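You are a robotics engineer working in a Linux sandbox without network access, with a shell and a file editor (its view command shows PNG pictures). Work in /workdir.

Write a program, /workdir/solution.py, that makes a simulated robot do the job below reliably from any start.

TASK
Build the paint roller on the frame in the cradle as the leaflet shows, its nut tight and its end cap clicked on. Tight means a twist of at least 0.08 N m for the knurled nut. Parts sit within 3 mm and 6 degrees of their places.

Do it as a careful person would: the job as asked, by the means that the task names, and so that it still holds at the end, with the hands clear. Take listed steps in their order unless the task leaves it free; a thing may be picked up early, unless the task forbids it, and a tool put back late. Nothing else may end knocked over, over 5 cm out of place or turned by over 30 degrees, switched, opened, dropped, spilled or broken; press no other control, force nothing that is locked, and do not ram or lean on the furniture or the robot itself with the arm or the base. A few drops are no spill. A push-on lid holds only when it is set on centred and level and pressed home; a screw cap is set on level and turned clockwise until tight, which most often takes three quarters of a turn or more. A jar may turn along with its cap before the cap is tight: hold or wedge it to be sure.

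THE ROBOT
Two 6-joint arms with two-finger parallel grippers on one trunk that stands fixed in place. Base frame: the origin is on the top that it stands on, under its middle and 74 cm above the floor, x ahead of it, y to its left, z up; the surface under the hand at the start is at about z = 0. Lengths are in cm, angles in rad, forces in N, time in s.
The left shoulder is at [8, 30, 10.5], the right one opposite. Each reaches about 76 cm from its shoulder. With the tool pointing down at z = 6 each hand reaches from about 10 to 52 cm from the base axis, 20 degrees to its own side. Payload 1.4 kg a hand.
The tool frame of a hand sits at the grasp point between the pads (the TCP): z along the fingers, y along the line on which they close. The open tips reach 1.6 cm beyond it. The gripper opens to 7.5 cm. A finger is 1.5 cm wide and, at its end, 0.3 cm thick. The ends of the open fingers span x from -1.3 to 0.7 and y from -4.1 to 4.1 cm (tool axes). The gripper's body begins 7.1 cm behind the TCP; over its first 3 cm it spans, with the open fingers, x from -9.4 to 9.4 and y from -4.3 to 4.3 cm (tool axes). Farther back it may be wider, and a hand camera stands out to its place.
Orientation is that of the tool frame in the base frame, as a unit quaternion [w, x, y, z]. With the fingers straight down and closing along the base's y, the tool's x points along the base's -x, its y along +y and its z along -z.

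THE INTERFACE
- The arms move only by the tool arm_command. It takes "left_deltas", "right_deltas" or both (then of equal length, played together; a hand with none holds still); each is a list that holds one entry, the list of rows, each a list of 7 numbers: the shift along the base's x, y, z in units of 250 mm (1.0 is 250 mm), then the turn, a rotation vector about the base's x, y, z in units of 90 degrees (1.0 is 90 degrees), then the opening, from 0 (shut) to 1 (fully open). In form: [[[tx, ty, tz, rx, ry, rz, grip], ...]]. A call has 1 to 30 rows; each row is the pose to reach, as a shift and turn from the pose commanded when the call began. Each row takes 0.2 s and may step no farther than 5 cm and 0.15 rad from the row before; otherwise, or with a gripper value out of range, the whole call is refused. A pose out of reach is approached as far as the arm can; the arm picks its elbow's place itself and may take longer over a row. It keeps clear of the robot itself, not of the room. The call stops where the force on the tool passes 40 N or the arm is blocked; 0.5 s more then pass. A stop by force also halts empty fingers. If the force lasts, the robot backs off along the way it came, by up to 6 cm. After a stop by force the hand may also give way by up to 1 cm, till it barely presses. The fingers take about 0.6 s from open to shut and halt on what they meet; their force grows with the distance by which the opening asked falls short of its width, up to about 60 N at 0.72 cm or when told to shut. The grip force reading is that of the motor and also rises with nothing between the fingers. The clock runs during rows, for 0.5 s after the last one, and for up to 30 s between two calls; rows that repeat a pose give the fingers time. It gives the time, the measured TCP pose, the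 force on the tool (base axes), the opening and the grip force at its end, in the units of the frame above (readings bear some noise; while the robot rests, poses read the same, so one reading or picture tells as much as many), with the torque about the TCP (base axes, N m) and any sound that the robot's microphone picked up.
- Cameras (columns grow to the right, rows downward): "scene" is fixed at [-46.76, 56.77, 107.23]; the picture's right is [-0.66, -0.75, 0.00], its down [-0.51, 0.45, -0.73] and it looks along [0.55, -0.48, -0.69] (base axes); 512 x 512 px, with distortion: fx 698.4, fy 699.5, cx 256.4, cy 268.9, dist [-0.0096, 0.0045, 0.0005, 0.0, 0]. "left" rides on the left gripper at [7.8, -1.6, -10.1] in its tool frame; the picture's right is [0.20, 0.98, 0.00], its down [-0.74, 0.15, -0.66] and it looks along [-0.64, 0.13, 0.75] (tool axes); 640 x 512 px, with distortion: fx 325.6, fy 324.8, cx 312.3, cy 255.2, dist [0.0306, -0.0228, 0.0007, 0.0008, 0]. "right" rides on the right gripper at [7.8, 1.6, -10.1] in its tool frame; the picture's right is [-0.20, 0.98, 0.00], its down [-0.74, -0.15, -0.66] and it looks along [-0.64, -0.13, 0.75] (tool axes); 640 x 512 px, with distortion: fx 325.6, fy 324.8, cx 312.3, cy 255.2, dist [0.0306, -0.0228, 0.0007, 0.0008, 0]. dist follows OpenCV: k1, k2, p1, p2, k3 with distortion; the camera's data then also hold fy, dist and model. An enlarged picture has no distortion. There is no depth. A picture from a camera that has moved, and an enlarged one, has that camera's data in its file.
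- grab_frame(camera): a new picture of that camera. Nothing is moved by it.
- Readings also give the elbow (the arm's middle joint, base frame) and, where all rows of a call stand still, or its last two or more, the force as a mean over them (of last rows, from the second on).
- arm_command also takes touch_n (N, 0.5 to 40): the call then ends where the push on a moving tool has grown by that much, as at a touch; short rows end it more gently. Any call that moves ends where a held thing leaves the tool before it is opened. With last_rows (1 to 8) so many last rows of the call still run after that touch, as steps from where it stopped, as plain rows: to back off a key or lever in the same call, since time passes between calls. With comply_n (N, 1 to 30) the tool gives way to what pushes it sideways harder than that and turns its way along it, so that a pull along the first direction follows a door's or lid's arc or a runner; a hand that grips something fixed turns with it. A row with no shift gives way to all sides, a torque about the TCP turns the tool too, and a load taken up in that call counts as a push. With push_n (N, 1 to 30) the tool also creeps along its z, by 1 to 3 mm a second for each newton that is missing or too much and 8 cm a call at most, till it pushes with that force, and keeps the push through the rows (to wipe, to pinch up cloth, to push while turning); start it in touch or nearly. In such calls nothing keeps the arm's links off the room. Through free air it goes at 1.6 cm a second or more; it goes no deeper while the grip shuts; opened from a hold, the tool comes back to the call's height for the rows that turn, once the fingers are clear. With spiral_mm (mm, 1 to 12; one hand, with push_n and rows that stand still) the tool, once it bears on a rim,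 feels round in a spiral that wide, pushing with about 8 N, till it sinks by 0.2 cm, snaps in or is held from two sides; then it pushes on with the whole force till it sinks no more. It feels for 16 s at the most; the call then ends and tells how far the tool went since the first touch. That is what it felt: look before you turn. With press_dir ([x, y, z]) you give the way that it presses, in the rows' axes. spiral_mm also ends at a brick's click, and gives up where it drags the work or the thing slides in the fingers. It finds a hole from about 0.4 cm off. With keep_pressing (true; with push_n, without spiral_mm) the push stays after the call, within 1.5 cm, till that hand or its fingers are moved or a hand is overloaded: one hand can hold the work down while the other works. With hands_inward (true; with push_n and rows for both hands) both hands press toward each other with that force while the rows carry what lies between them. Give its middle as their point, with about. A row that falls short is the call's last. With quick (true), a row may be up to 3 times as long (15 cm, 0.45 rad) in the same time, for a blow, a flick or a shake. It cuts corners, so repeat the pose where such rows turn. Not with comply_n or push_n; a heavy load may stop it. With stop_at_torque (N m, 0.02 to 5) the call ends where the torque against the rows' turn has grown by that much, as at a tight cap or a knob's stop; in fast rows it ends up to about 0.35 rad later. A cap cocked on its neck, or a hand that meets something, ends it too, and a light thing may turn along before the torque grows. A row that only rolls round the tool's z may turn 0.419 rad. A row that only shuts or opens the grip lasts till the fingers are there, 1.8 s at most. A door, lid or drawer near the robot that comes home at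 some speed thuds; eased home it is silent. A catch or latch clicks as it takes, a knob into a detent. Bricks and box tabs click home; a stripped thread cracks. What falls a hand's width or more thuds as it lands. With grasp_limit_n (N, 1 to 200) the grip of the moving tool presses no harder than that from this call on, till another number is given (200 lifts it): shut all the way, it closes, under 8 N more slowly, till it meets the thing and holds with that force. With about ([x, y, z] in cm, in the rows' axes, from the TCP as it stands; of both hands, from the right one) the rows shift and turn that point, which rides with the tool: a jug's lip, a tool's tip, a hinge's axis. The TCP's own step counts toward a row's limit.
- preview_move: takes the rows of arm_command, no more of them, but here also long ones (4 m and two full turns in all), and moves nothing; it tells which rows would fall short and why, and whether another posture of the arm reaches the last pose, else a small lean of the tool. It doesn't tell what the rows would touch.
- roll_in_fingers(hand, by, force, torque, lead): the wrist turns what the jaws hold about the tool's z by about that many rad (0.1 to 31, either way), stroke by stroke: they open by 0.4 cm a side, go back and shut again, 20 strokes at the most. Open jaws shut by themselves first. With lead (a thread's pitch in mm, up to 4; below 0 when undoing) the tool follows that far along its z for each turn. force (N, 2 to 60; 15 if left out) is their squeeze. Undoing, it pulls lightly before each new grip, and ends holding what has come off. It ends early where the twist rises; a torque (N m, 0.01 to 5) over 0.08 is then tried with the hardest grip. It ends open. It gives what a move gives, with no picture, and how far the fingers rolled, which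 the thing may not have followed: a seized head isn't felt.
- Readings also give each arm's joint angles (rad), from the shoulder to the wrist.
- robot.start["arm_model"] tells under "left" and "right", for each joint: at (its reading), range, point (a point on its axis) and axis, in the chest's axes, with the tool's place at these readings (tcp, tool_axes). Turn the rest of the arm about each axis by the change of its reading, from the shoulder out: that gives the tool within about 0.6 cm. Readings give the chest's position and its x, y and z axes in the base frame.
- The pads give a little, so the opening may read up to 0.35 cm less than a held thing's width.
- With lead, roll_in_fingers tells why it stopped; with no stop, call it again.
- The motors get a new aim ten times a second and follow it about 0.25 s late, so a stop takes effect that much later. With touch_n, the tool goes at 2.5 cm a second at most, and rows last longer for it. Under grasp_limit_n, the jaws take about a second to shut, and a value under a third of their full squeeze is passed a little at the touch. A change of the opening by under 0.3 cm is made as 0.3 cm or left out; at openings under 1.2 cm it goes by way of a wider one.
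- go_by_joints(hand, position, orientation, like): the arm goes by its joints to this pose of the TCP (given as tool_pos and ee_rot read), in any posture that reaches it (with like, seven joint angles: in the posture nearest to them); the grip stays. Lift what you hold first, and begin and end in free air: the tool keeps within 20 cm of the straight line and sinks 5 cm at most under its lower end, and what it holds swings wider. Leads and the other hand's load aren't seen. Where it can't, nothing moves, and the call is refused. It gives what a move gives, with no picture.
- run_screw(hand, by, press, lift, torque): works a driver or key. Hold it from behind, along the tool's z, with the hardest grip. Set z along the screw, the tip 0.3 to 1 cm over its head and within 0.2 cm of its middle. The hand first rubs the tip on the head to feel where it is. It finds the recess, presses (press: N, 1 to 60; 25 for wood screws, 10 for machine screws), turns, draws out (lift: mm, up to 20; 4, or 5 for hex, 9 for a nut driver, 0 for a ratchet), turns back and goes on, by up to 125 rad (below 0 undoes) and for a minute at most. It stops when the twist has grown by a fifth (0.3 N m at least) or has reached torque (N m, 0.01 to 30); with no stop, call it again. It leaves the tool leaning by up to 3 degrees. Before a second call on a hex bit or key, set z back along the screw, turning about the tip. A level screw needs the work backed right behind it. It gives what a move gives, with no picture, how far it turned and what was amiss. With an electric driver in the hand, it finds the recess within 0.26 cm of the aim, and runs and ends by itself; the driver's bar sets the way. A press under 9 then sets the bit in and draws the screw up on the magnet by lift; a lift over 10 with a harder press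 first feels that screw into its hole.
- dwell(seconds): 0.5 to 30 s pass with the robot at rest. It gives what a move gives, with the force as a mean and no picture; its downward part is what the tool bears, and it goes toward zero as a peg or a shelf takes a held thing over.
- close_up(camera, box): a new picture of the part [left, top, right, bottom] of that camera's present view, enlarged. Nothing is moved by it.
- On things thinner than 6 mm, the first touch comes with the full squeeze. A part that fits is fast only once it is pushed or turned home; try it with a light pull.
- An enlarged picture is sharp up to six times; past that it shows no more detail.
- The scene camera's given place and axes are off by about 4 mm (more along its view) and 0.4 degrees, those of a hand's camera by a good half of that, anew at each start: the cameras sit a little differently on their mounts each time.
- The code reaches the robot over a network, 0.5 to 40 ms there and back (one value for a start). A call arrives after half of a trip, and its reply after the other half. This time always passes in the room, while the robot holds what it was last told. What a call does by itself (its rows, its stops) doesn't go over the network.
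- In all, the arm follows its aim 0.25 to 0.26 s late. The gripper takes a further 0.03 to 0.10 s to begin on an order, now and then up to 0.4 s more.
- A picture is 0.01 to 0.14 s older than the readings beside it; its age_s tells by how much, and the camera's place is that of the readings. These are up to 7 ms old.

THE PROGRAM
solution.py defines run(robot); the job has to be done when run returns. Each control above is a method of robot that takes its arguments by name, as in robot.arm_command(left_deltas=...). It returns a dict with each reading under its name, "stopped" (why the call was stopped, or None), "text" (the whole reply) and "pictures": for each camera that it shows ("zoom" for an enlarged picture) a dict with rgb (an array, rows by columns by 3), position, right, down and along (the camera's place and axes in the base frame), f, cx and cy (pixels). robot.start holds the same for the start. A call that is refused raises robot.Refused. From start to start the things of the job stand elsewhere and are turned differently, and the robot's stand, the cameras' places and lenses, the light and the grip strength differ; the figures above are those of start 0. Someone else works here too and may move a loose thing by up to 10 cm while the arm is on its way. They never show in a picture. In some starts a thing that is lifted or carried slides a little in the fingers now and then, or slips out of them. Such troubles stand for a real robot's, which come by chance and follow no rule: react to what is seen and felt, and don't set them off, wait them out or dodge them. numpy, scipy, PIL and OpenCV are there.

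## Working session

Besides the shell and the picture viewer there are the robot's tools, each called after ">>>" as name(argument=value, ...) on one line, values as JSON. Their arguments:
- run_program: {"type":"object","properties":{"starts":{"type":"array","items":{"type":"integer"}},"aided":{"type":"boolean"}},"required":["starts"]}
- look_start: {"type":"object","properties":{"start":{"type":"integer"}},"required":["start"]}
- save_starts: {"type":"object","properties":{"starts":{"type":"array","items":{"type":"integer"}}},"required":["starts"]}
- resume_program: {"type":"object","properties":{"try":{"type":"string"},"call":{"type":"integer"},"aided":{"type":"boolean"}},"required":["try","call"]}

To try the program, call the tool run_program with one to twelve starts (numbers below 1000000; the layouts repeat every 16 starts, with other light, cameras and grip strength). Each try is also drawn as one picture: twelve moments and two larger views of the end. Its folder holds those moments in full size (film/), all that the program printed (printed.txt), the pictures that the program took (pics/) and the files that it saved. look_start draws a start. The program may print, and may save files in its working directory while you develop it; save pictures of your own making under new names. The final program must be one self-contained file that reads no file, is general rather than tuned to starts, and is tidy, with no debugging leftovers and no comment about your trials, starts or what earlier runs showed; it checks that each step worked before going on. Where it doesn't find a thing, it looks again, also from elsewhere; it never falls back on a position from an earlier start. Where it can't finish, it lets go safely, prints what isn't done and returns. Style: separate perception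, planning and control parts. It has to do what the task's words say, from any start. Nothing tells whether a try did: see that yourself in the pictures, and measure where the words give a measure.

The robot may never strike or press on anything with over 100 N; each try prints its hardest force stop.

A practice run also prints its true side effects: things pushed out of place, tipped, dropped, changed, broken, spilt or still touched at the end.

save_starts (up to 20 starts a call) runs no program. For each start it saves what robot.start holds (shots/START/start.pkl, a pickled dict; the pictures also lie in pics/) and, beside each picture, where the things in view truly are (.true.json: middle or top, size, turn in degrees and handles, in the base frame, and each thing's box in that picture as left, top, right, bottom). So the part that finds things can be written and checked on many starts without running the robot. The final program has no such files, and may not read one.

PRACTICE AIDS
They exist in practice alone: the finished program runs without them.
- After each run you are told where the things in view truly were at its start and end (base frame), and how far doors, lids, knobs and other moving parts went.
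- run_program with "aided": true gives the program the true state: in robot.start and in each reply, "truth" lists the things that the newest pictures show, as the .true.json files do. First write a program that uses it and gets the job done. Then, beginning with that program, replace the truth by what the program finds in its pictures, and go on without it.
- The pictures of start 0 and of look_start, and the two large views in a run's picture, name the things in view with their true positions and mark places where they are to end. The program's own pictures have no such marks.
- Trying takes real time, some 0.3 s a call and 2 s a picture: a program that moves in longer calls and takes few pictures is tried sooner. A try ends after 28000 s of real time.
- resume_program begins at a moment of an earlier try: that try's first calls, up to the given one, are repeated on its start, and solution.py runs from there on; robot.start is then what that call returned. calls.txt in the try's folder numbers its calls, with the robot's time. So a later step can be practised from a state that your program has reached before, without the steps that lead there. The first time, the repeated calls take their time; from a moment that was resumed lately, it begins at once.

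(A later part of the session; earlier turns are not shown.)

```bash
cd /workdir && cat dev/p4_bench.py dev/p5_observer.py
```

```text
# ======================================================================================
# Perception: finding the cradle, the leaflet and the parts on the table
# ======================================================================================

def table_grid(step, xs=(4, 57), ys=(-37, 37)):
    return np.stack(np.meshgrid(np.arange(*xs, step), np.arange(*ys, step), 0.0), -1).reshape(-1, 3)


def colour_masks(view):
    """Which pixels have which colour, judged against the table's."""
    points = table_grid(1.5, (10, 46), (-28, 28))
    colours, shown = view.sample(view.smooth, points)
    shown &= view.uncovered(points, [], 0.2)
    woody = shown & (colours[:, 0] > 1.25 * colours[:, 2] + 4) & (colours[:, 0] > colours[:, 1])
    table = np.median(colours[woody] if woody.any() else colours, axis=0)
    red, light, blue = np.log((view.smooth + 8) / (table + 8)).transpose(2, 0, 1)
    warm, cool = red - light, blue - light
    grey = cool - 0.1 * light
    return {"table": (np.abs(grey) < 0.1) & (np.abs(warm) < 0.07) & (light > -0.8),
            "black": (light < -0.55) & ((grey > 0.1) | (light < -1.1)) & (warm > -0.35) & (warm < 0.1),
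            "white": (light > -0.55) & (grey > 0.11) & (warm > -0.35),
            "green": (warm < -0.4) & (cool < 0.25),
            "yellow": (cool < -0.22) & (warm < -0.33 * cool) & (warm > -0.25)}


def silhouette_match(view, masks, kind, middles, axis):
    """How well a part's colour fills its outline at each place and ends there, on bare table; 1 at best."""
    eye = unit(view.camera[:3, 3] - middles)
    axis = axis * np.where(eye @ axis < 0, -1, 1)[:, None]
    across = unit(np.cross(axis, eye))
    axes = np.stack([np.cross(across, axis), across, axis], 1)

    def share(mask, *points):
        return np.logical_and(*view.sample(mask, middles[:, None] + np.vstack(points) @ axes)).mean(1)

    around = np.linspace(-1, 1, 7) * QUARTER
    near, far = np.c_[np.cos(around), np.sin(around), 0 * around], np.c_[-np.cos(around), np.sin(around), 0 * around]
    circle, top = np.vstack([near, far[1:-1]]), kind.height / 2 * EZ
    core, beyond = kind.width / 2 - max(0.3, 0.1 * kind.width), kind.radius + 0.35
    colour, end = masks[kind.colour], top + 0.25 * kind.tall * EZ
    wall = share(colour, (core + kind.radius - kind.width / 2) * near - 0.9 * top + 0.1 * EZ, core * near)
    if kind.tall:
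        wall = np.maximum(wall, share(colour, (kind.radius - 0.35) * circle + top))
    lid = share(~masks["table"] if kind.tall else colour, core * circle + 0.92 * top)
    outside = share(~colour, beyond * near - end, beyond * near[[0, -1]], beyond * far + end)
    bare = share(masks["table"], (kind.radius + 1) * near - end)
    return (wall + lid) / 2 - 2 * (1 - outside) - np.maximum(0.5 - bare, 0)


class Part:
    """A loose part: the place on the table under its middle and, if it has fallen over, the heading of its axis."""

    def __init__(self, kind, foot, lying=None):
        self.kind, self.foot, self.lying = kind, foot, lying

    @property
    def placed(self):
        return self.kind.resting(self.foot) if self.lying is None else self.kind.resting(self.foot, self.lying, QUARTER)

    def matches(self, other):
        if self.kind is not other.kind or math.dist(self.foot, other.foot) > 1.5:
            return False
        return abs(self.placed[:3, 2] @ other.placed[:3, 2]) > math.cos(25 * DEG)


class Bench:
    """What is known of the table.

    cradle, spindle and leaflet are poses; stack lists the kind and height of each part on the spindle.
    """

    def __init__(self):
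        self.cradle = self.spindle = self.leaflet = None
        self.cradle_support = 0.6
        self.stack, self.loose, self.mistaken = [], [], []

    @property
    def covers(self):
        return [(FRAME, self.cradle), *((kind.shape, self.spindle @ raised(height)) for kind, height in self.stack)]

    def loose_of(self, kind):
        return [part for part in self.loose if part.kind is kind]

    def find_cradle(self, view):
        """Looks for the green handle all over the table, then for the cradle's edges around it."""
        green = colour_masks(view)["green"]
        places = table_grid(1.0, (15, 60))
        places = places[np.logical_and(*view.sample(green, places + HANDLE[0, 2] * EZ))]
        middle, guesses = HANDLE.mean(0) * [1, 1, 0], []
        beside = np.vstack([(HANDLE - middle) * [1, 3, 1], (HANDLE[[0, 1, -2, -1]] - middle) * [1.8, 1, 1]])
        for heading in np.arange(-180, 180, 6) * DEG if len(places) else []:
            axes = turn(heading * EZ)
            on, off = (view.sample(green, places[:, None] + points @ axes.T)[0].mean(1) for points in (HANDLE - middle, beside))
            guesses.append(((on - off).max(), pose(places[(on - off).argmax()] - axes @ middle, axes)))
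        for _, guess in sorted(guesses, key=lambda guess: -guess[0])[:6]:
            spread = np.c_[spread_about(pose(middle), (0.7, 0.7, 0), (0, 0, 3 * DEG)), view.doubt_of(guess)]
            placed, support = fit(view, CRADLE, guess, spread, [(FRAME, guess)], [(HANDLE, green)])
            if support > self.cradle_support:
                self.cradle_support = support
                self.cradle = self.spindle = pose(placed[:3, 3] * [1, 1, 0], turn(math.atan2(placed[1, 0], placed[0, 0]) * EZ))

    def register(self, view):
        """Corrects a view's camera by the cradle in it; tells whether that worked."""
        ends = carry(self.cradle, np.linspace(0, 23, 12)[:, None] * EX + EZ)
        if (view.sample(view.rgb, ends)[1] & view.uncovered(ends, [], 0)).mean() < 0.3:
            return False
        patches = [(HANDLE, colour_masks(view)["green"])]
        placed, support = fit(view, CRADLE, self.cradle, view.doubt_of(self.cradle), self.covers, patches)
        if support > 0.55:
            view.camera = self.cradle @ inverse(placed) @ view.camera
        return support > 0.55

    def find_leaflet(self, views):
        """The line beyond the cradle where the wood gives way to white; x points across it."""
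        cells = table_grid(0.5, (30, 75), (-30, 30))
        white, wood = np.zeros((2, len(cells)))
        for view in views:
            masks, free = colour_masks(view), view.uncovered(cells, [(CRADLE, self.cradle), *self.covers], 0.2)
            white += free & np.logical_and(*view.sample(masks["white"], cells))
            wood += free & np.logical_and(*view.sample(masks["table"], cells))
        paper = (white - wood) / (white + wood + 1)

        def contrast(line):
            across = carry(inverse(line), cells)[:, 0]
            return paper[np.abs(across - 1.5) < 1.5].sum() - paper[np.abs(across + 1.5) < 1.5].sum()

        self.leaflet = max((self.cradle @ pose(x * EX, turn(heading * EZ)) for x in np.arange(24, 45, 0.5)
                            for heading in np.arange(-20, 21, 2) * DEG), key=contrast)

    def find_parts(self, views, kinds, least_merit):
        """Brings the loose parts up to date and returns the kinds that are missing.

        kinds has one entry for each part that there should be.  One clear view gives a merit of 1.
        """
        masks = [colour_masks(view) for view in views]
        found = [entry for kind in dict.fromkeys(kinds) for entry in self._with_memory(kind, self._sightings(views, masks, kind))]
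        missing, self.loose = list(kinds), []
        for merit, part in sorted(((merit - self._against(views, masks, part), part) for merit, part in found), key=lambda entry: -entry[0]):
            gaps = [math.dist(part.foot, other.foot) - other.kind.radius for other in self.loose]
            if merit > least_merit and part.kind in missing and min(gaps, default=math.inf) > part.kind.radius - 0.5:
                missing.remove(part.kind)
                self.loose.append(part)
        return missing

    def _sightings(self, views, masks, kind):
        """The parts of this kind that the views seem to show, with their merits."""
        feet = table_grid(0.3)
        feet = feet[carry(inverse(self.leaflet), feet)[:, 0] < -kind.radius]
        sightings = []
        for postures, weight in (([None], 1.0), (np.arange(0, 180, 10) * DEG, 0.8))[:1 + kind.tall]:
            merits = weight * sum(self._merits(view, mask, kind, postures, feet) for view, mask in zip(views, masks))
            while merits.max() > 0.25:
                posture, cell = np.unravel_index(merits.argmax(), merits.shape)
                close = np.linalg.norm(feet - feet[cell], axis=1) < 1.5
                foot = np.average(feet[close], 0, merits[posture, close] ** 2)
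                sightings.append((merits.max(), Part(kind, foot, postures[posture])))
                merits[:, close] = 0
        return sightings

    def _merits(self, view, masks, kind, postures, feet):
        """How much one view speaks for a part in each of these postures at each of these places."""
        poses = [Part(kind, np.zeros(3), posture).placed for posture in postures]
        middles = feet + carry(poses[0], kind.height / 2 * EZ)
        rim = unit((view.camera[:3, 3] - feet) * [1, 1, 0]) * (kind.width / 2 - 0.35)
        cells = np.flatnonzero(np.logical_and(*view.sample(masks[kind.colour], middles + rim)))
        matches = np.array([silhouette_match(view, masks, kind, middles[cells], placed[:3, 2]) for placed in poses])
        cells, matches = cells[matches.max(0) > 0.4], matches[:, matches.max(0) > 0.4]
        merits = np.zeros((len(poses), len(feet)))
        merits[:, cells] = np.maximum(matches - 0.4, 0) / 0.6 * view.uncovered(middles[cells], [(CRADLE, self.cradle), *self.covers], 0.1)
        return merits

    def _with_memory(self, kind, sightings):
        """A part that is known already counts for a little more than one clear view."""
        for known in self.loose_of(kind):
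            merit, seen = next((entry for entry in sightings if entry[1].matches(known)), (0.0, known))
            sightings = [entry for entry in sightings if entry[1] is not seen]
            sightings.append((merit + 1.05, Part(kind, (known.foot + merit * seen.foot) / (1 + merit), seen.lying)))
        return sightings

    def _against(self, views, masks, part):
        """What speaks against a part: views of bare table in its place, and close looks that found nothing there."""
        kind = part.kind
        around = carry(part.placed, np.vstack([ring(radius, kind.height / 2, 10) for radius in (0.3, kind.radius, kind.radius + 0.7)]))
        bare = sum(np.logical_and(*view.sample(mask["table"], around)).mean() > 0.95 for view, mask in zip(views, masks))
        return 2 * bare + 0.5 * sum(map(part.matches, self.mistaken))


# ======================================================================================
# Perception: measuring with the hands' cameras
# ======================================================================================

class Load:
    """A part in the fingers and its pose in the tool frame."""

    def __init__(self, kind, placed):
        self.kind, self.placed = kind, placed


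class Observer:
    """Takes the pictures, and by them keeps the bench, the arms' errors and their loads up to date."""

    FOUND = 0.47

    def __init__(self, link, bench):
        self.link, self.bench = link, bench
        self.scene_lens = View(link.reading["pictures"]["scene"])

    def scene(self):
        lens = self.scene_lens
        view = self.link.picture("scene", lens.box_around(carry(inverse(lens.camera), (28, 0, 3)), 72))
        if self.bench.cradle is not None:
            self.bench.register(view)
        return view

    def calibrate(self, arm):
        """Finds how the camera sits on the hand, from the fingers in its picture."""
        view = self.link.picture(arm.side)
        view.camera = np.eye(4)
        placed, support = fit(view, hand_shape(arm.opening), inverse(arm.mount), spread_about(arm.mount, 0.25, 0.15 * DEG))
        if support > self.FOUND:
            arm.mount = inverse(placed)

    def picture(self, arm, centre=None, width=None):
        """A picture of the hand's camera: all of it, or so many cm around a point, enlarged."""
        box = None if centre is None else arm.lens.box_around(carry(inverse(arm.tool @ arm.mount), centre), width)
        view = self.link.picture(arm.side, box)
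        view.camera = arm.tool @ arm.mount
        view.covers = [(hand_shape(arm.opening), inverse(arm.mount))]
        return view

    def anchor(self, arm, angles, view):
        """Learns from the cradle in a hand's picture where that hand truly was."""
        view.camera = arm.tool_at(angles) @ arm.mount
        view.doubt = carry_twists(inverse(arm.mount), arm.errors.spread(angles))
        if self.bench.register(view):
            arm.errors.learn(angles, inverse(arm.chain.forward(angles)[0]) @ view.camera @ inverse(arm.mount))
        return view

    def sight(self, arm):
        view = self.picture(arm)
        view.covers += [(arm.load.kind.shape, inverse(arm.mount) @ arm.load.placed)] if arm.load else []
        return self.anchor(arm, arm.angles, view)

    def _fit_part(self, arm, kind, expected, spreads, covers=()):
        """A part's pose, or None.  Each later spread is wider and has to fit clearly better."""
        view = self.picture(arm, carry(expected, kind.height / 2 * EZ), 1.25 * max(kind.height, 2 * kind.radius) + 2)
        fits = [fit(view, kind.shape, expected, spread, covers) for spread in spreads]
        placed, support = fits[np.argmax([support - 0.06 * rank for rank, (_, support) in enumerate(fits)])]
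        return placed if support > self.FOUND else None

    def foot(self, arm, kind, expected, doubt):
        """Where exactly a part stands on the table; None if it is not there."""
        spreads = [spread_about(np.eye(4), (shift, shift, min(shift, 0.3)), (0.3 * DEG, 0.3 * DEG, 0)) for shift in (doubt, 2.5 * doubt)]
        placed = self._fit_part(arm, kind, pose(expected), spreads, [(CRADLE, self.bench.cradle), *self.bench.covers])
        return None if placed is None else placed[:3, 3]

    def check_load(self, arm):
        """Measures how the part lies in the fingers; tells whether it is there."""
        load = arm.load
        pinch = raised(min(load.kind.height / 2 + load.kind.fingertips / 2, load.kind.fingertips + 1.5))
        spreads = [spread_about(pinch, (shift, 0.04, shift), (0.5 * DEG, angle, 0)) for shift, angle in ((0.12, 1.5 * DEG), (0.45, 7 * DEG))]
        placed = self._fit_part(arm, load.kind, arm.tool @ load.placed, spreads)
        if placed is not None:
            load.placed = inverse(arm.tool) @ placed
        return placed is not None

    def check_spindle(self, arm):
        """Measures how the spindle leans, since the frame has play in the cradle."""
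        bench = self.bench
        view = self.picture(arm, carry(bench.spindle, (SPINDLE_TIP - 1.1) * EZ), 6)
        covers = bench.covers + ([(arm.load.kind.shape, arm.tool @ arm.load.placed)] if arm.load else [])
        placed, support = fit(view, SPINDLE, bench.cradle, spread_about(raised(6), (0.1, 0.03, 0.02), (0.8 * DEG, 0.3 * DEG, 0)), covers)
        if support > self.FOUND:
            bench.spindle = placed

    def height_on_spindle(self, arm, kind, expected):
        """How high a part sits on the spindle, if that is near the expected height; else None."""
        spindle = self.bench.spindle
        spreads = [spread_about(np.eye(4), (0.06, 0.06, 0.3), (DEG, DEG, 0))]
        placed = self._fit_part(arm, kind, spindle @ raised(expected), spreads, [*self.bench.covers, (SPINDLE, spindle)])
        return None if placed is None else placed[2, 3]
```

```bash
cd /workdir && cat dev/p6_planning.py dev/p7_control.py
```

```text
# ======================================================================================
# Planning: grasps and ways that keep clear of everything
# ======================================================================================

ORDER = [COLLAR, FLANGED_HUB, CAGE, PLAIN_HUB, COLLAR, NUT, SLEEVE, CAP]
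FINGER_ROOM = 1.9

# Poses of the left hand as position, tilt and roll in degrees; the right hand mirrors them.
PARK = ((22, 26, 21), 26, 40)
LOOKOUTS = [((16, 14, 21), 26, 0), ((22, 7, 22), 22, -20), ((34, 12, 20), 19, 35), ((24, 36, 21), 24, 100)]
FURTHER_LOOKOUTS = [((36, 22, 20), 19, 100), ((36, 22, 20), 19, 0), ((26, 14, 21), 22, -90)]


def tool_axes(heading, tilt):
    """The fingers point down, leaning by the tilt toward the heading."""
    return turn(heading * EZ) @ turn(-tilt * EY) @ np.diag([-1.0, 1.0, -1.0])


def fingertip_pose(point, heading, tilt):
    """The tool's pose that has the fingers' lowest corners on either side of a point."""
    axes = tool_axes(heading, tilt)
    return pose(point - axes @ [0.68 if tilt >= 0 else -0.52, 0, 1.57], axes)


def hold(kind, tilt):
    """The pose in the tool frame that a part is to have between the pads."""
    behind = math.copysign(0.45 if kind.height < 2 else 0.2, tilt)
    return inverse(fingertip_pose(np.array([-behind, 0, kind.fingertips]), 0, tilt))


def cylinder_points(radius, bottom, top, step=0.8):
    count = max(6, round(2 * math.pi * radius / step))
    sides = [ring(radius, z, count) for z in np.linspace(bottom, top, math.ceil((top - bottom) / step) + 1)]
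    return np.vstack(sides + [ring(radius / 2, top, count // 2)])


TRUNK_POINTS = np.vstack([cylinder_points(*size, 1.2) for size in ((5.4, 0, 5.5), (3.8, 5.5, 11), (2.4, 11, 35))])
LEAFLET_POINTS = np.array([[0.5 * z, y, z] for y in np.arange(-33, 33, 1.5) for z in np.arange(0, 27, 1.5)])
CRADLE_POINTS = np.vstack([*(np.linspace(a, b, 2 + int(math.dist(a, b) / 0.7)) for a, b in CRADLE.lines),
                           cylinder_points(0.3, 3, SPINDLE_TIP),
                           carry(pose((7.5, 0, 9.5), turn_onto(EZ, EX)), cylinder_points(1.3, 0, 15.5))])


class Grasp:
    """A way to take an upright part from the table.

    The part starts nearer to one finger by off_centre.  A grasp that is not final is too upright
    for the spindle and only serves to bring the part to a better place.
    """

    def __init__(self, arm, kind, heading, tilt, off_centre, final):
        self.arm, self.heading, self.tilt, self.final = arm, heading, tilt, final
        self.placed, self.opening = pose(off_centre * EY) @ hold(kind, tilt), kind.width + FINGER_ROOM
        self.hover = kind.height - kind.fingertips + 2

    def tool(self, foot, height=0.0):
        return pose(foot + height * EZ, turn(self.heading * EZ)) @ inverse(self.placed)

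    def resembles(self, other):
        return self.arm is other.arm and math.hypot(self.heading - other.heading, 2 * self.tilt - 2 * other.tilt) < 15 * DEG


class Space:
    """The room that one hand, with what it holds, has among the points around it."""

    def __init__(self, arm, points, opening):
        self.arm, self.points = arm, points
        self.solids = hand_shape(opening).solids + wrist_solids(arm.mount)
        if arm.load:
            self.solids.append(Hull(carry(arm.load.placed, arm.load.kind.hull.corners)))
        self.corners = np.vstack([solid.corners for solid in self.solids])

    def clearance(self, tool):
        near, least = carry(inverse(tool), self.points), 4.0
        for solid in self.solids:
            inside = ((near > solid.corners.min(0) - least) & (near < solid.corners.max(0) + least)).all(1)
            if inside.any():
                least = min(least, solid.clearance(near[inside]).min())
        return least

    def along(self, path):
        """The least clearance on a path, from the table too."""
        return min(min(self.clearance(tool), carry(tool, self.corners)[:, 2].min()) for tool in map(self.arm.tool_at, path))

    def route(self, goal):
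        """Joint angles from where the arm is to the goal, over what lies between; None if there is no way."""
        start, best = self.arm.angles, (0.0, None)
        wanted = min(2.0, 0.8 * self.along([start, goal]))
        for height in (0, 14, 18, 22, 26, 30):
            path = self._through([start, self._raised(start, height), self._raised(goal, height), goal])
            clearance = self.along(path)
            if clearance >= min(wanted, 1.25 * wanted):
                return path
            if clearance > max(best[0], wanted / 2):
                best = clearance, path
        return best[1]

    def _raised(self, angles, height):
        tool = self.arm.tool_at(angles)
        higher = self.arm.angles_for(pose([*tool[:2, 3], max(tool[2, 3], height)], tool[:3, :3]), angles)
        return angles if higher is None or tool[2, 3] >= height else self.arm.chain.limited(higher, 3 * DEG)

    def _through(self, stops):
        path = []
        for a, b in zip(stops, stops[1:]):
            if np.abs(b - a).max() > 1e-3:
                tools = [self.arm.tool_at(a + share * (b - a)) for share in np.linspace(0, 1, 7)]
                moves = np.array([untwist(inverse(p) @ q) for p, q in zip(tools, tools[1:])])
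                steps = 6 * max(np.linalg.norm(moves[:, :3], axis=1).max() / 2.5, np.linalg.norm(moves[:, 3:], axis=1).max() / 0.085)
                path += [a + share * (b - a) for share in eased(steps)]
        return path or [stops[-1]]


class Planner:
    """Chooses poses and paths from what is known of the bench."""

    def __init__(self, bench, arms):
        self.bench, self.arms = bench, arms

    def space(self, arm, opening, without=None):
        bench, points = self.bench, [TRUNK_POINTS]
        if bench.leaflet is not None:
            points += [carry(bench.cradle, CRADLE_POINTS), carry(bench.leaflet, LEAFLET_POINTS)]
            points += [carry(bench.spindle, cylinder_points(kind.radius, z, z + kind.height)) for kind, z in bench.stack]
            points += [cylinder_points(part.kind.radius, 0, part.kind.height) + part.foot for part in bench.loose if part is not without]
        return Space(arm, np.vstack(points), opening)

    def lookout(self, arm, position, tilt, roll):
        position = np.multiply(position, [1, arm.sign, 1])
        return pose(position, tool_axes(arm.chain.bearing(position), tilt * DEG) @ turn(arm.sign * roll * DEG * EZ))

    def on_spindle(self, arm, placed, height, turned=0.0, offset=(0, 0)):
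        """The tool's pose that has a part, with this pose in the tool frame, on the spindle's line."""
        foot = carry(self.bench.spindle, height * EZ)
        axes = turn_onto(EZ, self.bench.spindle[:3, 2]) @ turn((arm.chain.bearing(foot) + turned) * EZ)
        return pose(foot + axes @ [*offset, 0], axes) @ inverse(placed)

    def reaches(self, arm, tool, margin=4 * DEG):
        return arm.chain.margin(arm.angles_for(tool)) > margin

    def least_tilt(self, arm, kind):
        """The wrist can't point straight down above the spindle, so the part is held at a slant."""
        tilts = np.arange(kind.least_tilt, 35, 2) * DEG
        return next((tilt for tilt in tilts if self.reaches(arm, self.on_spindle(arm, hold(kind, tilt), SPINDLE_TIP + 2))), tilts[-1])

    def grasp_clearance(self, space, grasp, foot):
        return min(space.clearance(grasp.tool(foot, height)) for height in (0, 1.5, 3.5, 6, 9))

    def grasps(self, part, tried):
        """The ways to take a part, the best first; the costly checks are made only when their turn comes."""
        queue, spaces = [], {}
        for arm in (arm for arm in self.arms if arm.sign * part.foot[1] > -11):
            least, bearing = self.least_tilt(arm, part.kind), arm.chain.bearing(part.foot)
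            spaces[arm] = self.space(arm, part.kind.width + FINGER_ROOM, part)
            for extra, aside, off_centre in itertools.product(
                    np.array([0, 5, 10, 15, -10, -20, -30]) * DEG, np.arange(-105, 106, 7.5) * DEG,
                    (0, -0.45, 0.45) if part.kind.height < 2 else (0,)):
                grasp = Grasp(arm, part.kind, bearing + aside, least + extra, off_centre, extra >= 0)
                cost = 0.35 * abs(aside) + 0.8 * abs(off_centre) + 0.04 * max(0, -arm.sign * part.foot[1])
                cost += 4 * extra if grasp.final else 1.3 - extra / 2
                queue.append((cost + 0.5 * sum(map(grasp.resembles, tried)), len(queue), False, grasp))
        heapq.heapify(queue)
        while queue:
            cost, number, checked, grasp = heapq.heappop(queue)
            if checked:
                yield grasp
                continue
            clearance = self.grasp_clearance(spaces[grasp.arm], grasp, part.foot)
            if clearance > 0.25 and all(self.reaches(grasp.arm, grasp.tool(part.foot, height)) for height in (0, grasp.hover)):
                heapq.heappush(queue, (cost + max(0, 1.2 - clearance) + 0.4 * max(0, 2.5 - clearance), number, True, grasp))

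    def free_spots(self, arm):
        """Places in easy reach and far from all else, each with the tool's pose that stands the held part there."""
        spots, space = table_grid(2.0, (26, 39), (8, 25)) * [1, arm.sign, 1], self.space(arm, arm.opening + FINGER_ROOM)
        room = np.linalg.norm(spots[:, None, :2] - space.points[:, :2], axis=2).min(1)
        for spot in spots[np.argsort(-room)]:
            tool = pose(spot, turn(arm.chain.bearing(spot) * EZ)) @ inverse(arm.load.placed)
            if self.reaches(arm, raised(2) @ tool) and space.clearance(tool) > 1:
                yield spot, tool

    def seat(self, kind):
        """The height at which a part's underside belongs."""
        return kind.seat or SHOULDER + sum(lower.height for lower, _ in self.bench.stack)

    def release_height(self, arm, rest):
        """How far down the hand can take a part before the palm nears the spindle's tip."""
        palm, tip = hand_shape(FULL_OPENING).solids[-1], carry(self.bench.spindle, SPINDLE_TIP * EZ)
        height = SPINDLE_TIP - 0.6
        while height > rest and palm.clearance(carry(inverse(self.on_spindle(arm, arm.load.placed, height)), tip)) > 1.0:
            height -= 0.1
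        return max(height, rest)

    def sweep(self, arm, placed, height):
        """How far the hand can swing around the spindle, clockwise and back."""
        angles = np.arange(68, 19, -6) * DEG
        return [side * next((angle for angle in angles if self.reaches(arm, self.on_spindle(arm, placed, height, side * angle))), angles[-1])
                for side in (-1, 1)]

    def swing(self, arm, placed, height, start, end):
        """The joint angles along an arc around the spindle."""
        path = [arm.angles]
        for share in eased(abs(end - start) / 0.095):
            path.append(arm.angles_for(self.on_spindle(arm, placed, height, start + share * (end - start)), path[-1]))
        return [arm.chain.limited(angles) for angles in path[1:]]


# ======================================================================================
# Control: the arms
# ======================================================================================

class Link:
    """The robot's calls, its latest readings and the sounds that it has heard."""

    def __init__(self, robot):
        self.robot, self.reading, self.sounds = robot, dict(robot.start), []

    def call(self, name, **arguments):
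        reply = getattr(self.robot, name)(**arguments)
        if name != "preview_move":
            self.reading.update(reply)
        if reply.get("heard"):
            self.sounds.append(str(reply["heard"]))
        return reply

    def heard(self, word):
        return any(word in sound for sound in self.sounds)

    def picture(self, camera, box=None):
        if box is None:
            return View(self.call("grab_frame", camera=camera)["pictures"][camera])
        return View(self.call("close_up", camera=camera, box=[int(edge) for edge in box])["pictures"]["zoom"])


class Arm:
    """One arm.  Its poses are the true ones, as far as they are known."""

    STICKING = np.array([0.1, 0.2, 0.25, 0.45, 0.4, 0.4]) * DEG
    RUN_UP = np.array([0.8, 0.7, 0.0, 0.0, 1.2, 1.2]) * DEG

    def __init__(self, link, side):
        self.link, self.side, self.sign = link, side, 1 if side == "left" else -1
        start = link.reading
        self.chain = Chain(start["arm_model"][side], pose(start["chest position"], np.transpose(start["chest axes"])))
        self.errors = PoseErrors(self.chain)
        self.lens = View(start["pictures"][side])
        self.mount = inverse(self.read) @ self.lens.camera
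        self.grip, self.load = 1.0, None
        self.wound = np.zeros(6)

    def _reading(self, name):
        return np.array(self.link.reading[f"{self.side}_{name}"], float)

    @property
    def read(self):
        return pose(self._reading("tool_pos"), Rotation.from_quat(np.roll(self._reading("ee_rot"), -1)).as_matrix())

    @property
    def angles(self):
        coarse = self._reading("joint angles")[self.chain.real]
        fine = self.chain.solve(self.read, coarse)
        return coarse if fine is None else fine

    @property
    def tool(self):
        return self.tool_at(self.angles)

    @property
    def opening(self):
        return float(self._reading("width"))

    @property
    def push(self):
        """How hard the hand presses down."""
        return self._reading("ft_force")[2]

    @property
    def torque(self):
        """How hard the hand twists clockwise."""
        return self._reading("moment")[2]

    def grips(self, kind):
        return -0.45 < self.opening - kind.width < 0.2

    def tool_at(self, angles):
        return self.chain.forward(angles)[0] @ self.errors.error(angles)

    def angles_for(self, target, near=None):
        """The joint readings that put the tool at the target; None if it is too far."""
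        angles = self.chain.solve(target, near)
        for _ in range(3):
            if angles is not None:
                angles = self.chain.solve(target @ inverse(self.errors.error(angles)), angles)
        return angles

    def miss(self, target):
        """How far the tool is from a pose; turns count as what they do 8 cm away."""
        miss = untwist(inverse(target) @ self.tool)
        return max(np.linalg.norm(miss[:3]), 8 * np.linalg.norm(miss[3:]))

    def allowed(self, targets):
        """Whether the robot's guard against meeting itself lets the tool go to these poses."""
        rows = [self._row(self.read, self.chain.forward(self.angles_for(target))[0]) for target in targets]
        return "fall short" not in self.link.call("preview_move", **{f"{self.side}_deltas": [rows]})["text"]

    def follow(self, path, **options):
        """Moves through joint angles, leading each joint by what it would stick; returns why it stopped, if so."""
        path = self._in_short_steps(path)
        for first in range(0, len(path), 30):
            origin, before, wound, rows = self.chain.forward(self.angles)[0], self.angles, self.wound, []
            for angles in path[first:first + 30]:
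                moving = np.abs(angles - before) > 0.04 * DEG
                wound = np.where(moving, np.sign(angles - before) * self.STICKING, wound)
                before = np.where(moving, angles, before)
                rows.append(self._row(origin, self.chain.forward(angles + wound - self.wound)[0]))
            stopped = self.link.call("arm_command", **{f"{self.side}_deltas": [rows]}, **options)["stopped"]
            self.wound = np.zeros(6) if stopped else wound
            if stopped:
                return stopped
        return None

    def _in_short_steps(self, path):
        steps = [self.angles]
        for angles in path:
            step = untwist(inverse(self.chain.forward(steps[-1])[0]) @ self.chain.forward(angles)[0])
            count = math.ceil(max(np.linalg.norm(step[:3]) / 3.8, np.linalg.norm(step[3:]) / 0.125, 1))
            steps += list(np.linspace(steps[-1], angles, count + 1)[1:])
        return steps[1:]

    def _row(self, origin, aim):
        rotation = turn_vector(aim[:3, :3] @ origin[:3, :3].T)
        return [*map(float, (aim[:3, 3] - origin[:3, 3]) / 25), *map(float, rotation / (90 * DEG)), self.grip]

    def move(self, target, step=1.5, **options):
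        """Goes straight to a target, or as near as the joints allow."""
        start, path = self.tool, [self.angles]
        shift, rotation = target[:3, 3] - start[:3, 3], turn_vector(target[:3, :3] @ start[:3, :3].T)
        for share in eased(max(np.linalg.norm(shift) / step, np.linalg.norm(rotation) / 0.06)):
            angles = self.angles_for(pose(start[:3, 3] + share * shift, turn(share * rotation) @ start[:3, :3]), path[-1])
            path.append(path[-1] if angles is None else self.chain.limited(angles))
        return self.follow(path[1:], **options)

    def rise_to(self, height):
        return self.move(raised(max(height - self.tool[2, 3], 0)) @ self.tool)

    def settle(self, target, tolerance):
        for _ in range(2):
            if self.miss(target) > tolerance:
                self.move(target)

    def lower_to(self, target, beyond=0.0):
        """Comes down on a target with a run-up that every joint makes the same way each time.

        That leaves their friction and play as before, so a miss seen at one try is gone at the next.
        """
        start = self.angles
        heights = np.r_[1.5, 1.1, 0.75, np.linspace(0.5, -beyond, 3 + round(beyond / 0.22))]
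        path = [self.chain.limited(self.angles_for(raised(height) @ target, start)) for height in heights]
        way = np.sign(path[-1] - path[0]) * [0, 1, 1, 1, 0, 0] + [1, 0, 0, 0, 1, 1]
        for row, share in enumerate((1.0, 0.6, 0.25)):
            path[row] = path[row] - share * way * self.RUN_UP
        rise = [start + share * (path[0] - start) for share in eased(max(2, np.abs(path[0] - start).max() / 0.04))]
        return self.follow(rise + path + path[-1:])

    def press(self, target, limit, done):
        """Presses down harder and harder without drifting off the target's vertical, then lets up."""
        lead = np.zeros(6)
        for _ in range(25):
            angles = self.angles
            step = self.angles_for(pose([*target[:2, 3], self.tool[2, 3] - 0.25], target[:3, :3]), angles) - angles
            if self.follow([angles + step] * 2):
                return
            lead += step
            if done() or self.push > limit or self.tool[2, 3] < target[2, 3] - 1.2:
                break
        self.follow([self.angles - share * lead for share in eased(4)])

    def set_opening(self, opening, **options):
        self.grip = float(np.clip(opening / FULL_OPENING, 0, 1))
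        self.link.call("arm_command", **{f"{self.side}_deltas": [[[0.0] * 6 + [self.grip]] * 3]}, **options)

    def close_on(self, kind):
        self.set_opening(0, grasp_limit_n=kind.squeeze)
        return self.grips(kind)

    def release(self, kind):
        self.set_opening(kind.width + FINGER_ROOM)
        self.load = None
```

```bash
cd /workdir && cat dev/p8_job.py dev/log.py dev/build.py dev/r.py dev/sub.py dev/m7.py
```

```text
# ======================================================================================
# The job
# ======================================================================================

class Setback(Exception):
    """A step did not work out."""


class Job:
    ABOVE_SPINDLE = 19.5
    TIGHT = 0.25
    PROBES = [(0, 0), (-0.15, 0), (0.15, 0), (0, 0.15), (0, -0.15), (-0.3, 0), (0.3, 0)]

    def __init__(self, robot):
        self.link, self.bench = Link(robot), Bench()
        self.arms = [Arm(self.link, side) for side in ("left", "right")]
        self.observer, self.planner = Observer(self.link, self.bench), Planner(self.bench, self.arms)
        self.to_do = list(ORDER)

    def build(self):
        if self.bench.leaflet is None:
            self.survey()
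        while self.to_do:
            kind = self.to_do[0]
            self.mount(kind)
            if kind is NUT:
                self.tighten()
            if kind is CAP:
                self.click_on()
            self.bench.stack.append((kind, self.planner.seat(kind)))
            self.to_do.pop(0)

    def clear_hands(self):
        self.recover()
        self.park()

    # ---- Getting about

    def go(self, target):
        arm = self.arm
        if not self.planner.reaches(arm, target, -10 * DEG):
            raise Setback("the arm does not reach there")
        goal = arm.chain.limited(arm.angles_for(target), 3 * DEG)
        path = self.planner.space(arm, arm.opening).route(goal)
        if path is None:
            raise Setback("there is no free way")
        if arm.follow(path):
            raise Setback("the arm was stopped on its way")
        arm.settle(arm.tool_at(goal), 0.5)
        if arm.miss(arm.tool_at(goal)) > 1.5:
            raise Setback("the arm fell short")

    def park(self):
        target = self.planner.lookout(self.arm, *PARK)
        if self.arm.miss(target) > 3:
            self.go(target)

    def use(self, arm):
        """Only one arm works at a time; the other waits at its side."""
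        if arm is not self.arm:
            self.park()
            self.arm = arm

    def tour(self, lookouts):
        """Takes each arm in turn, its fingers open, to the lookouts."""
        for arm in sorted(self.arms, key=lambda arm: arm is not self.arm):
            self.use(arm)
            arm.set_opening(FULL_OPENING)
            for lookout in lookouts:
                try:
                    self.go(self.planner.lookout(arm, *lookout))
                except Setback:
                    continue
                yield arm

    # ---- Finding things

    def survey(self):
        """Finds the cradle, best by the scene camera, and then all the rest as it lies to that."""
        observer, bench = self.observer, self.bench
        first, shots = observer.scene(), []
        bench.find_cradle(first)
        for arm in self.arms:
            observer.calibrate(arm)
            self.use(arm)
        for lookouts in ([PARK, *LOOKOUTS], FURTHER_LOOKOUTS):
            for arm in self.tour(lookouts):
                shots.append((arm, arm.angles, observer.picture(arm)))
                if bench.cradle is None:
                    bench.find_cradle(observer.scene())
            for _, _, view in shots if bench.cradle is None else []:
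                bench.find_cradle(view)
            if bench.cradle is not None:
                break
        else:
            raise Setback("the cradle is not to be seen")
        bench.register(first)
        views = [first, observer.scene(), *(observer.anchor(*shot) for shot in shots)]
        bench.find_leaflet(views)
        bench.find_parts(views, self.to_do, 0.3)

    def find(self, kind):
        """A loose part of this kind: looked for in the scene, then from one lookout after another."""
        self.park()
        views = [self.observer.scene()]
        tour = self.tour(LOOKOUTS + FURTHER_LOOKOUTS)
        while kind in self.bench.find_parts(views, self.to_do, 0.85) and not self.bench.loose_of(kind):
            arm = next(tour, None)
            if arm is None:
                self.bench.find_parts(views, self.to_do, 0.3)
                break
            views.append(self.observer.sight(arm))
        if not self.bench.loose_of(kind):
            raise Setback(f"the {kind.name} is not to be seen")
        return self.bench.loose_of(kind)[0]

    # ---- Bringing a part onto the spindle

    def mount(self, kind):
        tried = []
        for _ in range(8):
            part = self.find(kind)
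            try:
                tried.append(self.choose_grasp(part, tried))
                self.fetch(part, tried[-1])
                if not tried[-1].final:
                    self.recover()
                    continue
                self.thread()
                self.let_down()
                if self.is_on(kind):
                    return
                raise Setback("it does not sit in its place")
            except Setback as setback:
                print(f"{kind.name}: {setback}")
                near_spindle = math.dist(self.arm.tool[:2, 3], self.bench.spindle[:2, 3]) < 4 and not self.arm.grips(kind)
                self.recover()
                if near_spindle and self.is_on(kind):
                    return
        raise Setback(f"the {kind.name} would not go on")

    def choose_grasp(self, part, tried):
        for grasp in self.planner.grasps(part, tried):
            if grasp.arm.allowed([grasp.tool(part.foot, height) for height in (grasp.hover, 0)]):
                return grasp
        raise Setback("there is no room to take it")

    def fetch(self, part, grasp):
        arm, kind, bench, observer = grasp.arm, part.kind, self.bench, self.observer
        self.use(arm)
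        arm.set_opening(grasp.opening)
        self.go(grasp.tool(part.foot, grasp.hover))
        bench.find_parts([observer.sight(arm)], self.to_do, 0.85)
        part = next((seen for seen in bench.loose_of(kind) if math.dist(seen.foot, part.foot) < 1.5), None)
        if part is None:
            raise Setback("it has been moved")
        foot = observer.foot(arm, kind, part.foot, 0.3)
        if foot is None:
            bench.loose.remove(part)
            bench.empty_places.append(part)
            raise Setback("it is not where it seemed to be")
        part.foot = foot * [1, 1, 0]
        if self.planner.grasp_clearance(self.planner.space(arm, grasp.opening, part), grasp, foot) < 0.1:
            raise Setback("something is in the way")
        arm.settle(grasp.tool(foot, grasp.hover), 0.4)
        for height in (0.6, 0, 0, 0):
            arm.lower_to(grasp.tool(foot, height))
            foot = observer.foot(arm, kind, foot, 0.12)
            if foot is None:
                raise Setback("it has gone from under the hand")
            if arm.miss(grasp.tool(foot)) < 0.2:
                break
        placed = inverse(arm.tool) @ pose(foot, turn(grasp.heading * EZ))
        placed[1, 3] = 0
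        if arm.miss(grasp.tool(foot)) > 0.6 or not arm.close_on(kind):
            arm.release(kind)
            raise Setback("the fingers missed it")
        arm.load = Load(kind, placed)
        bench.loose.remove(part)
        arm.move(raised(3) @ arm.tool)
        self.check_load()

    def check_load(self):
        if not self.arm.grips(self.arm.load.kind):
            raise Setback("it has slipped out")
        if not self.observer.check_load(self.arm):
            raise Setback("it is askew in the fingers")

    def over(self, height, offset=(0, 0)):
        return self.planner.on_spindle(self.arm, self.arm.load.placed, height, offset=offset)

    def position_of_load(self):
        """Where the held part's underside is, from the spindle's foot: outward, sideways and up."""
        placed = self.arm.load.placed
        return (inverse(self.over(0) @ placed) @ self.arm.tool @ placed)[:3, 3]

    def thread(self):
        """Sets the part over the tip and lowers it a little, till it goes on instead of resting there."""
        arm, observer, kind = self.arm, self.observer, self.arm.load.kind
        entry, viewing = kind.entry, SPINDLE_TIP + min(kind.radius + 0.6, 2.8)
        self.go(self.over(viewing))
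        for offset in np.add(self.PROBES, (kind.bias, 0)):
            observer.sight(arm)
            observer.check_spindle(arm)
            self.check_load()
            if not self.planner.reaches(arm, self.over(SPINDLE_TIP + 1.2), 0):
                raise Setback("it has turned in the fingers")
            arm.settle(self.over(viewing), 0.6)
            for _ in range(3):
                arm.lower_to(self.over(entry + 0.5, offset))
                observer.sight(arm)
                if math.dist(self.position_of_load()[:2], offset) < 0.22:
                    break
            arm.lower_to(self.over(entry + 0.5, offset), 1.1)
            observer.sight(arm)
            self.check_load()
            if self.position_of_load()[2] < entry - 0.3:
                return
            arm.move(self.over(viewing))
        raise Setback("it would not go over the spindle")

    def let_down(self):
        arm, kind = self.arm, self.arm.load.kind
        goal = self.planner.release_height(arm, self.planner.seat(kind) + kind.proud + 0.2)
        for _ in range(8):
            height = self.position_of_load()[2]
            if height < goal + 0.35 or not arm.grips(kind):
                break
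            arm.move(self.over(max(height - 2.5, goal)), 0.5, touch_n=10)
        arm.release(kind)
        arm.rise_to(self.ABOVE_SPINDLE)

    def is_on(self, kind):
        """Whether a part has come to rest on the spindle where it should."""
        arm, rest = self.arm, self.planner.seat(kind) + kind.proud
        self.observer.sight(arm)
        height = self.observer.height_on_spindle(arm, kind, rest)
        return height is not None and abs(height - rest) < 0.7

    def recover(self):
        """Leaves the working hand empty and above everything; a held part goes back to the table."""
        arm, load = self.arm, self.arm.load
        if load and arm.grips(load.kind):
            arm.rise_to(arm.tool[2, 3] + SPINDLE_TIP + 1.5 - self.position_of_load()[2])
            self.set_down()
        if load:
            arm.release(load.kind)
        arm.rise_to(self.ABOVE_SPINDLE if math.dist(arm.tool[:2, 3], self.bench.spindle[:2, 3]) < 8 else 14)

    def set_down(self):
        arm = self.arm
        for spot, tool in self.planner.free_spots(arm):
            if arm.allowed([raised(2) @ tool, tool]):
                self.go(raised(2) @ tool)
                self.observer.sight(arm)
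                arm.lower_to(tool, 0.15)
                self.bench.loose.append(Part(arm.load.kind, spot))
                return
        raise Setback("there is no room to put it down")

    # ---- The nut and the cap

    def tighten(self):
        """Turns the nut down stroke by stroke; where it resists, small steps tell whether it is tight."""
        arm, planner = self.arm, self.planner
        placed, height = hold(NUT, planner.least_tilt(arm, NUT)), planner.seat(NUT) + 0.2
        end, start = planner.sweep(arm, placed, height)
        arm.set_opening(NUT.width + FINGER_ROOM)
        arm.lower_to(planner.on_spindle(arm, placed, height))
        resisted = False
        for stroke in range(45):
            self.take_nut(placed, height, start, look=stroke % 4 == 0 or resisted)
            if resisted:
                for angle in start - np.arange(1, 10) * 6 * DEG:
                    arm.move(planner.on_spindle(arm, placed, height - 0.1, angle))
                    if arm.torque > self.TIGHT:
                        arm.release(NUT)
                        arm.rise_to(self.ABOVE_SPINDLE)
                        return
                resisted = False
            else:
                resisted = bool(arm.follow(planner.swing(arm, placed, height - 0.2, start, end), stop_at_torque=0.07)) or arm.torque > 0.13
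            arm.release(NUT)
        raise Setback("the nut would not get tight")

    def take_nut(self, placed, height, angle, look):
        arm, planner = self.arm, self.planner
        now = untwist(inverse(planner.on_spindle(arm, placed, height) @ placed) @ arm.tool @ placed)[5]
        arm.follow(planner.swing(arm, placed, height, now, angle))
        if look:
            self.observer.sight(arm)
        arm.settle(planner.on_spindle(arm, placed, height, angle), 0.25)
        if not arm.close_on(NUT):
            arm.release(NUT)
            raise Setback("the fingers missed the nut")

    def click_on(self):
        """Presses on the cap's middle with shut fingers until it is heard to snap."""
        arm, link = self.arm, self.link
        tilt = self.planner.least_tilt(arm, CAP)
        arm.set_opening(0)
        for _ in range(3):
            top = carry(self.bench.spindle, (self.planner.seat(CAP) + CAP.proud + CAP.height) * EZ)
            target = fingertip_pose(top, arm.chain.bearing(top), tilt)
            for _ in range(2):
                arm.lower_to(raised(0.4) @ target)
                self.observer.sight(arm)
            arm.press(target, 33, lambda: link.heard("snap"))
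            arm.rise_to(target[2, 3] + 2)
            if link.heard("snap"):
                return
        raise Setback("the end cap did not click")


def run(robot):
    job = Job(robot)
    for step in (job.build, job.clear_hands):
        try:
            step()
        except Exception as trouble:
            print(f"Stopped: {trouble}.")
    print("Not done: " + ", ".join(kind.name for kind in job.to_do) if job.to_do else "The paint roller is built.")
import pickle,time as _time,traceback
np.set_printoptions(precision=2,suppress=True,linewidth=200)
NAMES={'spindle collar':COLLAR,'flanged roller hub':FLANGED_HUB,'roller cage':CAGE,'plain roller hub':PLAIN_HUB,'knurled nut':NUT,'roller sleeve':SLEEVE,'roller end cap':CAP}
KINDS={k.name:k for k in NAMES.values()}
OUT=open('out.txt','w'); N=[0]; CALLS=open('calls.pkl','wb'); PICS=open('views.pkl','wb'); JOB=[None]; TRUTH={}; TAG=['']; LAST=[None]
def say(*a): print(N[0],*[('%.2f'%x if isinstance(x,float) else x) for x in a],file=OUT,flush=True)
def wrap(cls,name,before=None,after=None):
    f=getattr(cls,name)
    def g(self,*a,**k):
        if before: before(self,*a,**k)
        try: r=f(self,*a,**k)
        except Setback as e: say('!!',name,e); raise
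        except Exception: say('!!!',traceback.format_exc()); raise
        if after: after(self,r,*a,**k)
        return r
    setattr(cls,name,g)
def _call(self,r,name,**k):
    N[0]+=1; pickle.dump((name,k,{a:b for a,b in r.items() if a!='pictures'}),CALLS); CALLS.flush()
    if r.get('heard'): say('  HEARD',r['heard'])
    if r.get('stopped'): say('  STOP',r['stopped'][:90])
    if name=='arm_command' and ('reach' in r['text'] or 'short' in r['text']): say('  SHORT',[l[:150] for l in r['text'].split('\n') if 'reach' in l or 'short' in l])
    if name=='preview_move' and 'short' in r['text']: say('  PREVIEW',r['text'][:120])
    if r.get('truth') and r.get('pictures'): LAST[0]=r['truth']
wrap(Link,'call',after=_call)
def tr(*kinds): return [(t['centre'],t.get('tilt')) for t in LAST[0] or [] if NAMES.get(t['name']) in kinds]
_fit=fit
SH={id(k.shape):k.name for k in KINDS.values()}; SH[id(CRADLE)]='cradle'; SH[id(SPINDLE)]='spindle'
def fit(view,shape,expected,spread,covers=(),patches=()):
    P,s=_fit(view,shape,expected,spread,covers,patches); name=SH.get(id(shape),'hand'); d=untwist(inverse(expected)@P)
    if name=='cradle' and JOB[0] and JOB[0].bench.leaflet is not None:
        d=untwist(inverse(JOB[0].arm.tool)@expected@inverse(P)@JOB[0].arm.tool)
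    say('   fit',name,s,d[:3],d[3:]/DEG)
    first=getattr(view,'n',None) is None; view.n=getattr(view,'n',N[0])
    pickle.dump(dict(n=view.n,tag=name,side='scene' if not view.covers else 'hand',rgb=cv2.imencode('.jpg',view.rgb.astype(np.uint8),[1,95])[1] if first else None,camera=view.camera,focal=view.focal,centre=view.centre,dist=view.distortion,P=P,expected=expected,spread=spread,support=s,
        own=[(JOB[0].arm.opening,p) for _,p in view.covers[:1]] if JOB[0] else [],covers=[(SH.get(id(c),'frame'),p) for c,p in covers]),PICS); PICS.flush()
    return P,s
def save(j,name):
    b=j.bench
    d=dict(n=N[0],start=j.start0,to_do=[k.name for k in j.to_do],arm=j.arms.index(j.arm),
      bench=dict(cradle=b.cradle,spindle=b.spindle,leaflet=b.leaflet,cradle_support=b.cradle_support),stack=[(k.name,z) for k,z in b.stack],loose=[(p.kind.name,p.foot) for p in b.loose],
      arms=[dict(mount=a.mount,grip=a.grip,wound=a.wound,load=a.load and (a.load.kind.name,{k:v for k,v in vars(a.load).items() if k!='kind'}),err={k:v for k,v in vars(a.errors).items() if k!='chain'}) for a in j.arms])
    pickle.dump(d,open(f'state_{N[0]}.pkl','wb')); say('SAVED',name)
def load(robot,path):
    d=pickle.load(open(path,'rb')); j=Job(type('R',(),dict(start=d['start']))); j.link.robot=robot; j.link.reading.update(robot.start); N[0]=d['n']
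    b=j.bench; vars(b).update(d['bench']); b.stack=[(KINDS[k],z) for k,z in d['stack']]; b.loose=[Part(KINDS[k],p) for k,p in d['loose']]
    j.to_do=[KINDS[k] for k in d['to_do']]; j.arm=j.arms[d['arm']]
    for a,e in zip(j.arms,d['arms']):
        vars(a.errors).update(e.pop('err')); l=e.pop('load'); vars(a).update(e)
        if l: a.load=Load.__new__(Load); vars(a.load).update(l[1],kind=KINDS[l[0]])
    return j
def _init(j,r,robot): JOB[0]=j; j.start0={k:v for k,v in robot.start.items() if k!='truth'}; LAST[0]=robot.start.get('truth')
wrap(Job,'__init__',after=_init)
def _loose(b): return ' '.join('%s(%.1f,%.1f)'%(p.kind.name[:3],*p.foot[:2]) for p in b.loose)
wrap(Job,'survey',after=lambda j,r:say('SURVEY',j.bench.cradle[:2,3],j.bench.cradle_support,j.bench.leaflet[:2,3],_loose(j.bench)))
wrap(Bench,'find_parts',after=lambda b,r,*a:r and say('  missing',[k.name for k in r],_loose(b)))
wrap(Job,'mount',before=lambda j,k:(say('=====',k.name,'cpu %.0f'%_time.process_time()),save(j,k.name)))
wrap(Job,'tighten',before=lambda j:(say('===== tighten'),save(j,'tighten')),after=lambda j,r:say('TIGHT'))
wrap(Job,'click_on',before=lambda j:(say('===== click'),save(j,'click')),after=lambda j,r:say('CLICKED',tr(CAP,SLEEVE)))
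wrap(Job,'fetch',before=lambda j,p,g:say('fetch',p.kind.name,p.foot[:2],tr(p.kind)),after=lambda j,r,p,g:say('fetched',j.arm.side,j.arm.opening,j.arm.load.placed[:3,3],j.arm.load.placed[:3,2]))
def _go(j,r,T): say(' go',j.arm.side,j.arm.tool[:3,3],'miss',j.arm.miss(T),'margin',j.arm.chain.margin(j.arm.angles)/DEG)
wrap(Job,'go',after=_go)
def _allowed(a,r,T):
    p=T[-1][:3,3]; say(' grasp',a.side,r,'aside %.0f tilt %.0f'%(math.remainder(math.atan2(T[-1][1,2],T[-1][0,2])-a.chain.bearing(p),2*math.pi)/DEG,angle_between(T[-1][:3,2],-EZ)/DEG))
wrap(Arm,'allowed',after=_allowed)
wrap(Observer,'foot',after=lambda o,r,arm,k,e,d:say('  foot',k.name,r,'F',arm.push))
wrap(Observer,'check_spindle',after=lambda o,r,arm:say('  spindle',carry(inverse(o.bench.cradle)@o.bench.spindle,[0,0,16.4])))
wrap(Job,'position_of_load',after=lambda j,r:say('  rel',j.arm.load.kind.name,r,'F',j.arm._reading('ft_force'),tr(j.arm.load.kind)))
wrap(Job,'thread',before=lambda j:save(j,'thread'),after=lambda j,r:say('THREADED'))
wrap(Observer,'height_on_spindle',after=lambda o,r,arm,k,e:say('ON',k.name,r if r is None else r-e,tr(k)))
wrap(Job,'take_nut',after=lambda j,r,*a,**k:say(' nut',j.arm.opening,j.arm.push,[(t['centre'],t['yaw']) for t in LAST[0] or [] if 'nut' in t['name']]))
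wrap(Arm,'release',before=lambda a,k:say(' release F',a._reading('ft_force'),'M',a.torque))
wrap(Arm,'press',after=lambda a,r,*x:say(' pressed',a.tool[:3,3],a._reading('ft_force')))
wrap(Job,'build'); wrap(Job,'clear_hands'); wrap(Job,'set_down',before=lambda j:say('SETDOWN'))
wrap(Job,'recover',before=lambda j:say('recover',j.arm.opening,j.arm.tool[:3,3]))
_run=run
def run(robot):
    try: _run(robot)
    except Exception: say(traceback.format_exc()); print(traceback.format_exc()[-300:])
    say('END cpu %.0f'%_time.process_time())
import sys,glob
src=''.join(open(f).read() for f in sorted(glob.glob('/workdir/dev/p[0-9]_*.py')))
for f in sys.argv[1:]: src+='\n\n'+open('/workdir/dev/'+f).read()
open('/workdir/solution.py','w').write(src)
compile(src,'solution.py','exec'); print(len(src.splitlines()),'lines')
def run(robot):
    j=load(robot,'/workdir/runs/025_start5/state_28.pkl'); arm=j.arms[0]; j.arm=arm
    f=open('/workdir/runs/025_start5/calls.pkl','rb'); C=[pickle.load(f) for _ in range(33)]
    rows=C[32][1]['left_deltas'][0]; O=arm.read; lens=j.observer.scene_lens
    arm.grip=rows[0][6]
    T=[pose(O[:3,3]+25*np.array(r[:3]),turn(np.array(r[3:6])*90*DEG)@O[:3,:3]) for r in rows]
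    for a,b in ((0,5),(5,7),(7,9),(9,11),(11,12),(12,13),(13,14),(14,17)):
        r=j.link.call('arm_command',left_deltas=[[arm._row(arm.read,t) for t in T[a:b]]])
        v=j.link.picture('scene',lens.box_around(carry(inverse(lens.camera),(26,22,9)),25))
        say(b,r['left_tool_pos'],tr(SLEEVE),'cam',carry(arm.tool,arm.mount[:3,3]),'c',j.planner.space(arm,arm.opening).clearance(arm.tool))
def sub(f,*pairs):
    f='/workdir/dev/'+f; s=open(f).read()
    for a,b in pairs:
        assert s.count(a)==1,(f,s.count(a),a); s=s.replace(a,b)
    open(f,'w').write(s)
def between(f,a,b,new):
    f='/workdir/dev/'+f; s=open(f).read(); i=s.index(a); j=s.index(b,i) if b else len(s)
    open(f,'w').write(s[:i]+new+s[j:])
# offline: grasp plans for all layouts
import sys; sys.path.insert(0,'/workdir/dev')
from dv import *
L=load('p0','p1','p2','p3','p4','p5','p6','p7','p8'); globals().update(L)
NAMES={'spindle collar':COLLAR,'flanged roller hub':FLANGED_HUB,'roller cage':CAGE,'plain roller hub':PLAIN_HUB,'knurled nut':NUT,'roller sleeve':SLEEVE,'roller end cap':CAP}
for s in range(16):
    st=pickle.load(open(f'/workdir/shots/{s}/start.pkl','rb')); T={}
    for f in glob.glob(f'/workdir/shots/{s}/pics/*.true.json'):
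        d=json.load(open(f)); d=d if isinstance(d,list) else d.get('things',d)
        for t in d: T[(t['name'],tuple(t['centre']))]=t
    j=Job(type('R',(),dict(start=st))); b=j.bench; T=list(T.values())
    fr=[t for t in T if 'frame' in t['name']][0]; lf=[t for t in T if 'leaf' in t['name']][0]
    b.cradle=b.spindle=pose([fr['centre'][0]-11.2,1,0]); b.leaflet=pose([*lf['centre'][:2],0],turn((lf['yaw']+90)*DEG*EZ))@pose(-9.6*EX)
    b.loose=[Part(NAMES[t['name']],np.array([*t['centre'][:2],0])) for t in T if t['name'] in NAMES]; o=[]; t0=time.time()
    for k in ORDER:
        if not b.loose_of(k): continue
        p=b.loose_of(k)[0]; g=next(j.planner.grasps(p,[]),None)
        if g:
            c=j.planner.grasp_clearance(j.planner.space(g.arm,g.opening,p),g,p.foot); aside=(g.heading-g.arm.chain.bearing(p.foot))/DEG; tilt=g.tilt/DEG
            if c<1.5 or abs(aside)>45 or abs(tilt-k.least_tilt)>.1: o.append('%s(%.0f,%.0f) %s c%.1f a%.0f t%.0f'%(k.name[:3],*p.foot[:2],g.arm.side[0],c,aside,tilt))
        else: o.append('NONE %s(%.0f,%.0f)'%(k.name,*p.foot[:2]))
        b.loose.remove(p); b.stack.append((k,j.planner.seat(k)))
    print(s,'%.0fs'%(time.time()-t0),' | '.join(o))
```

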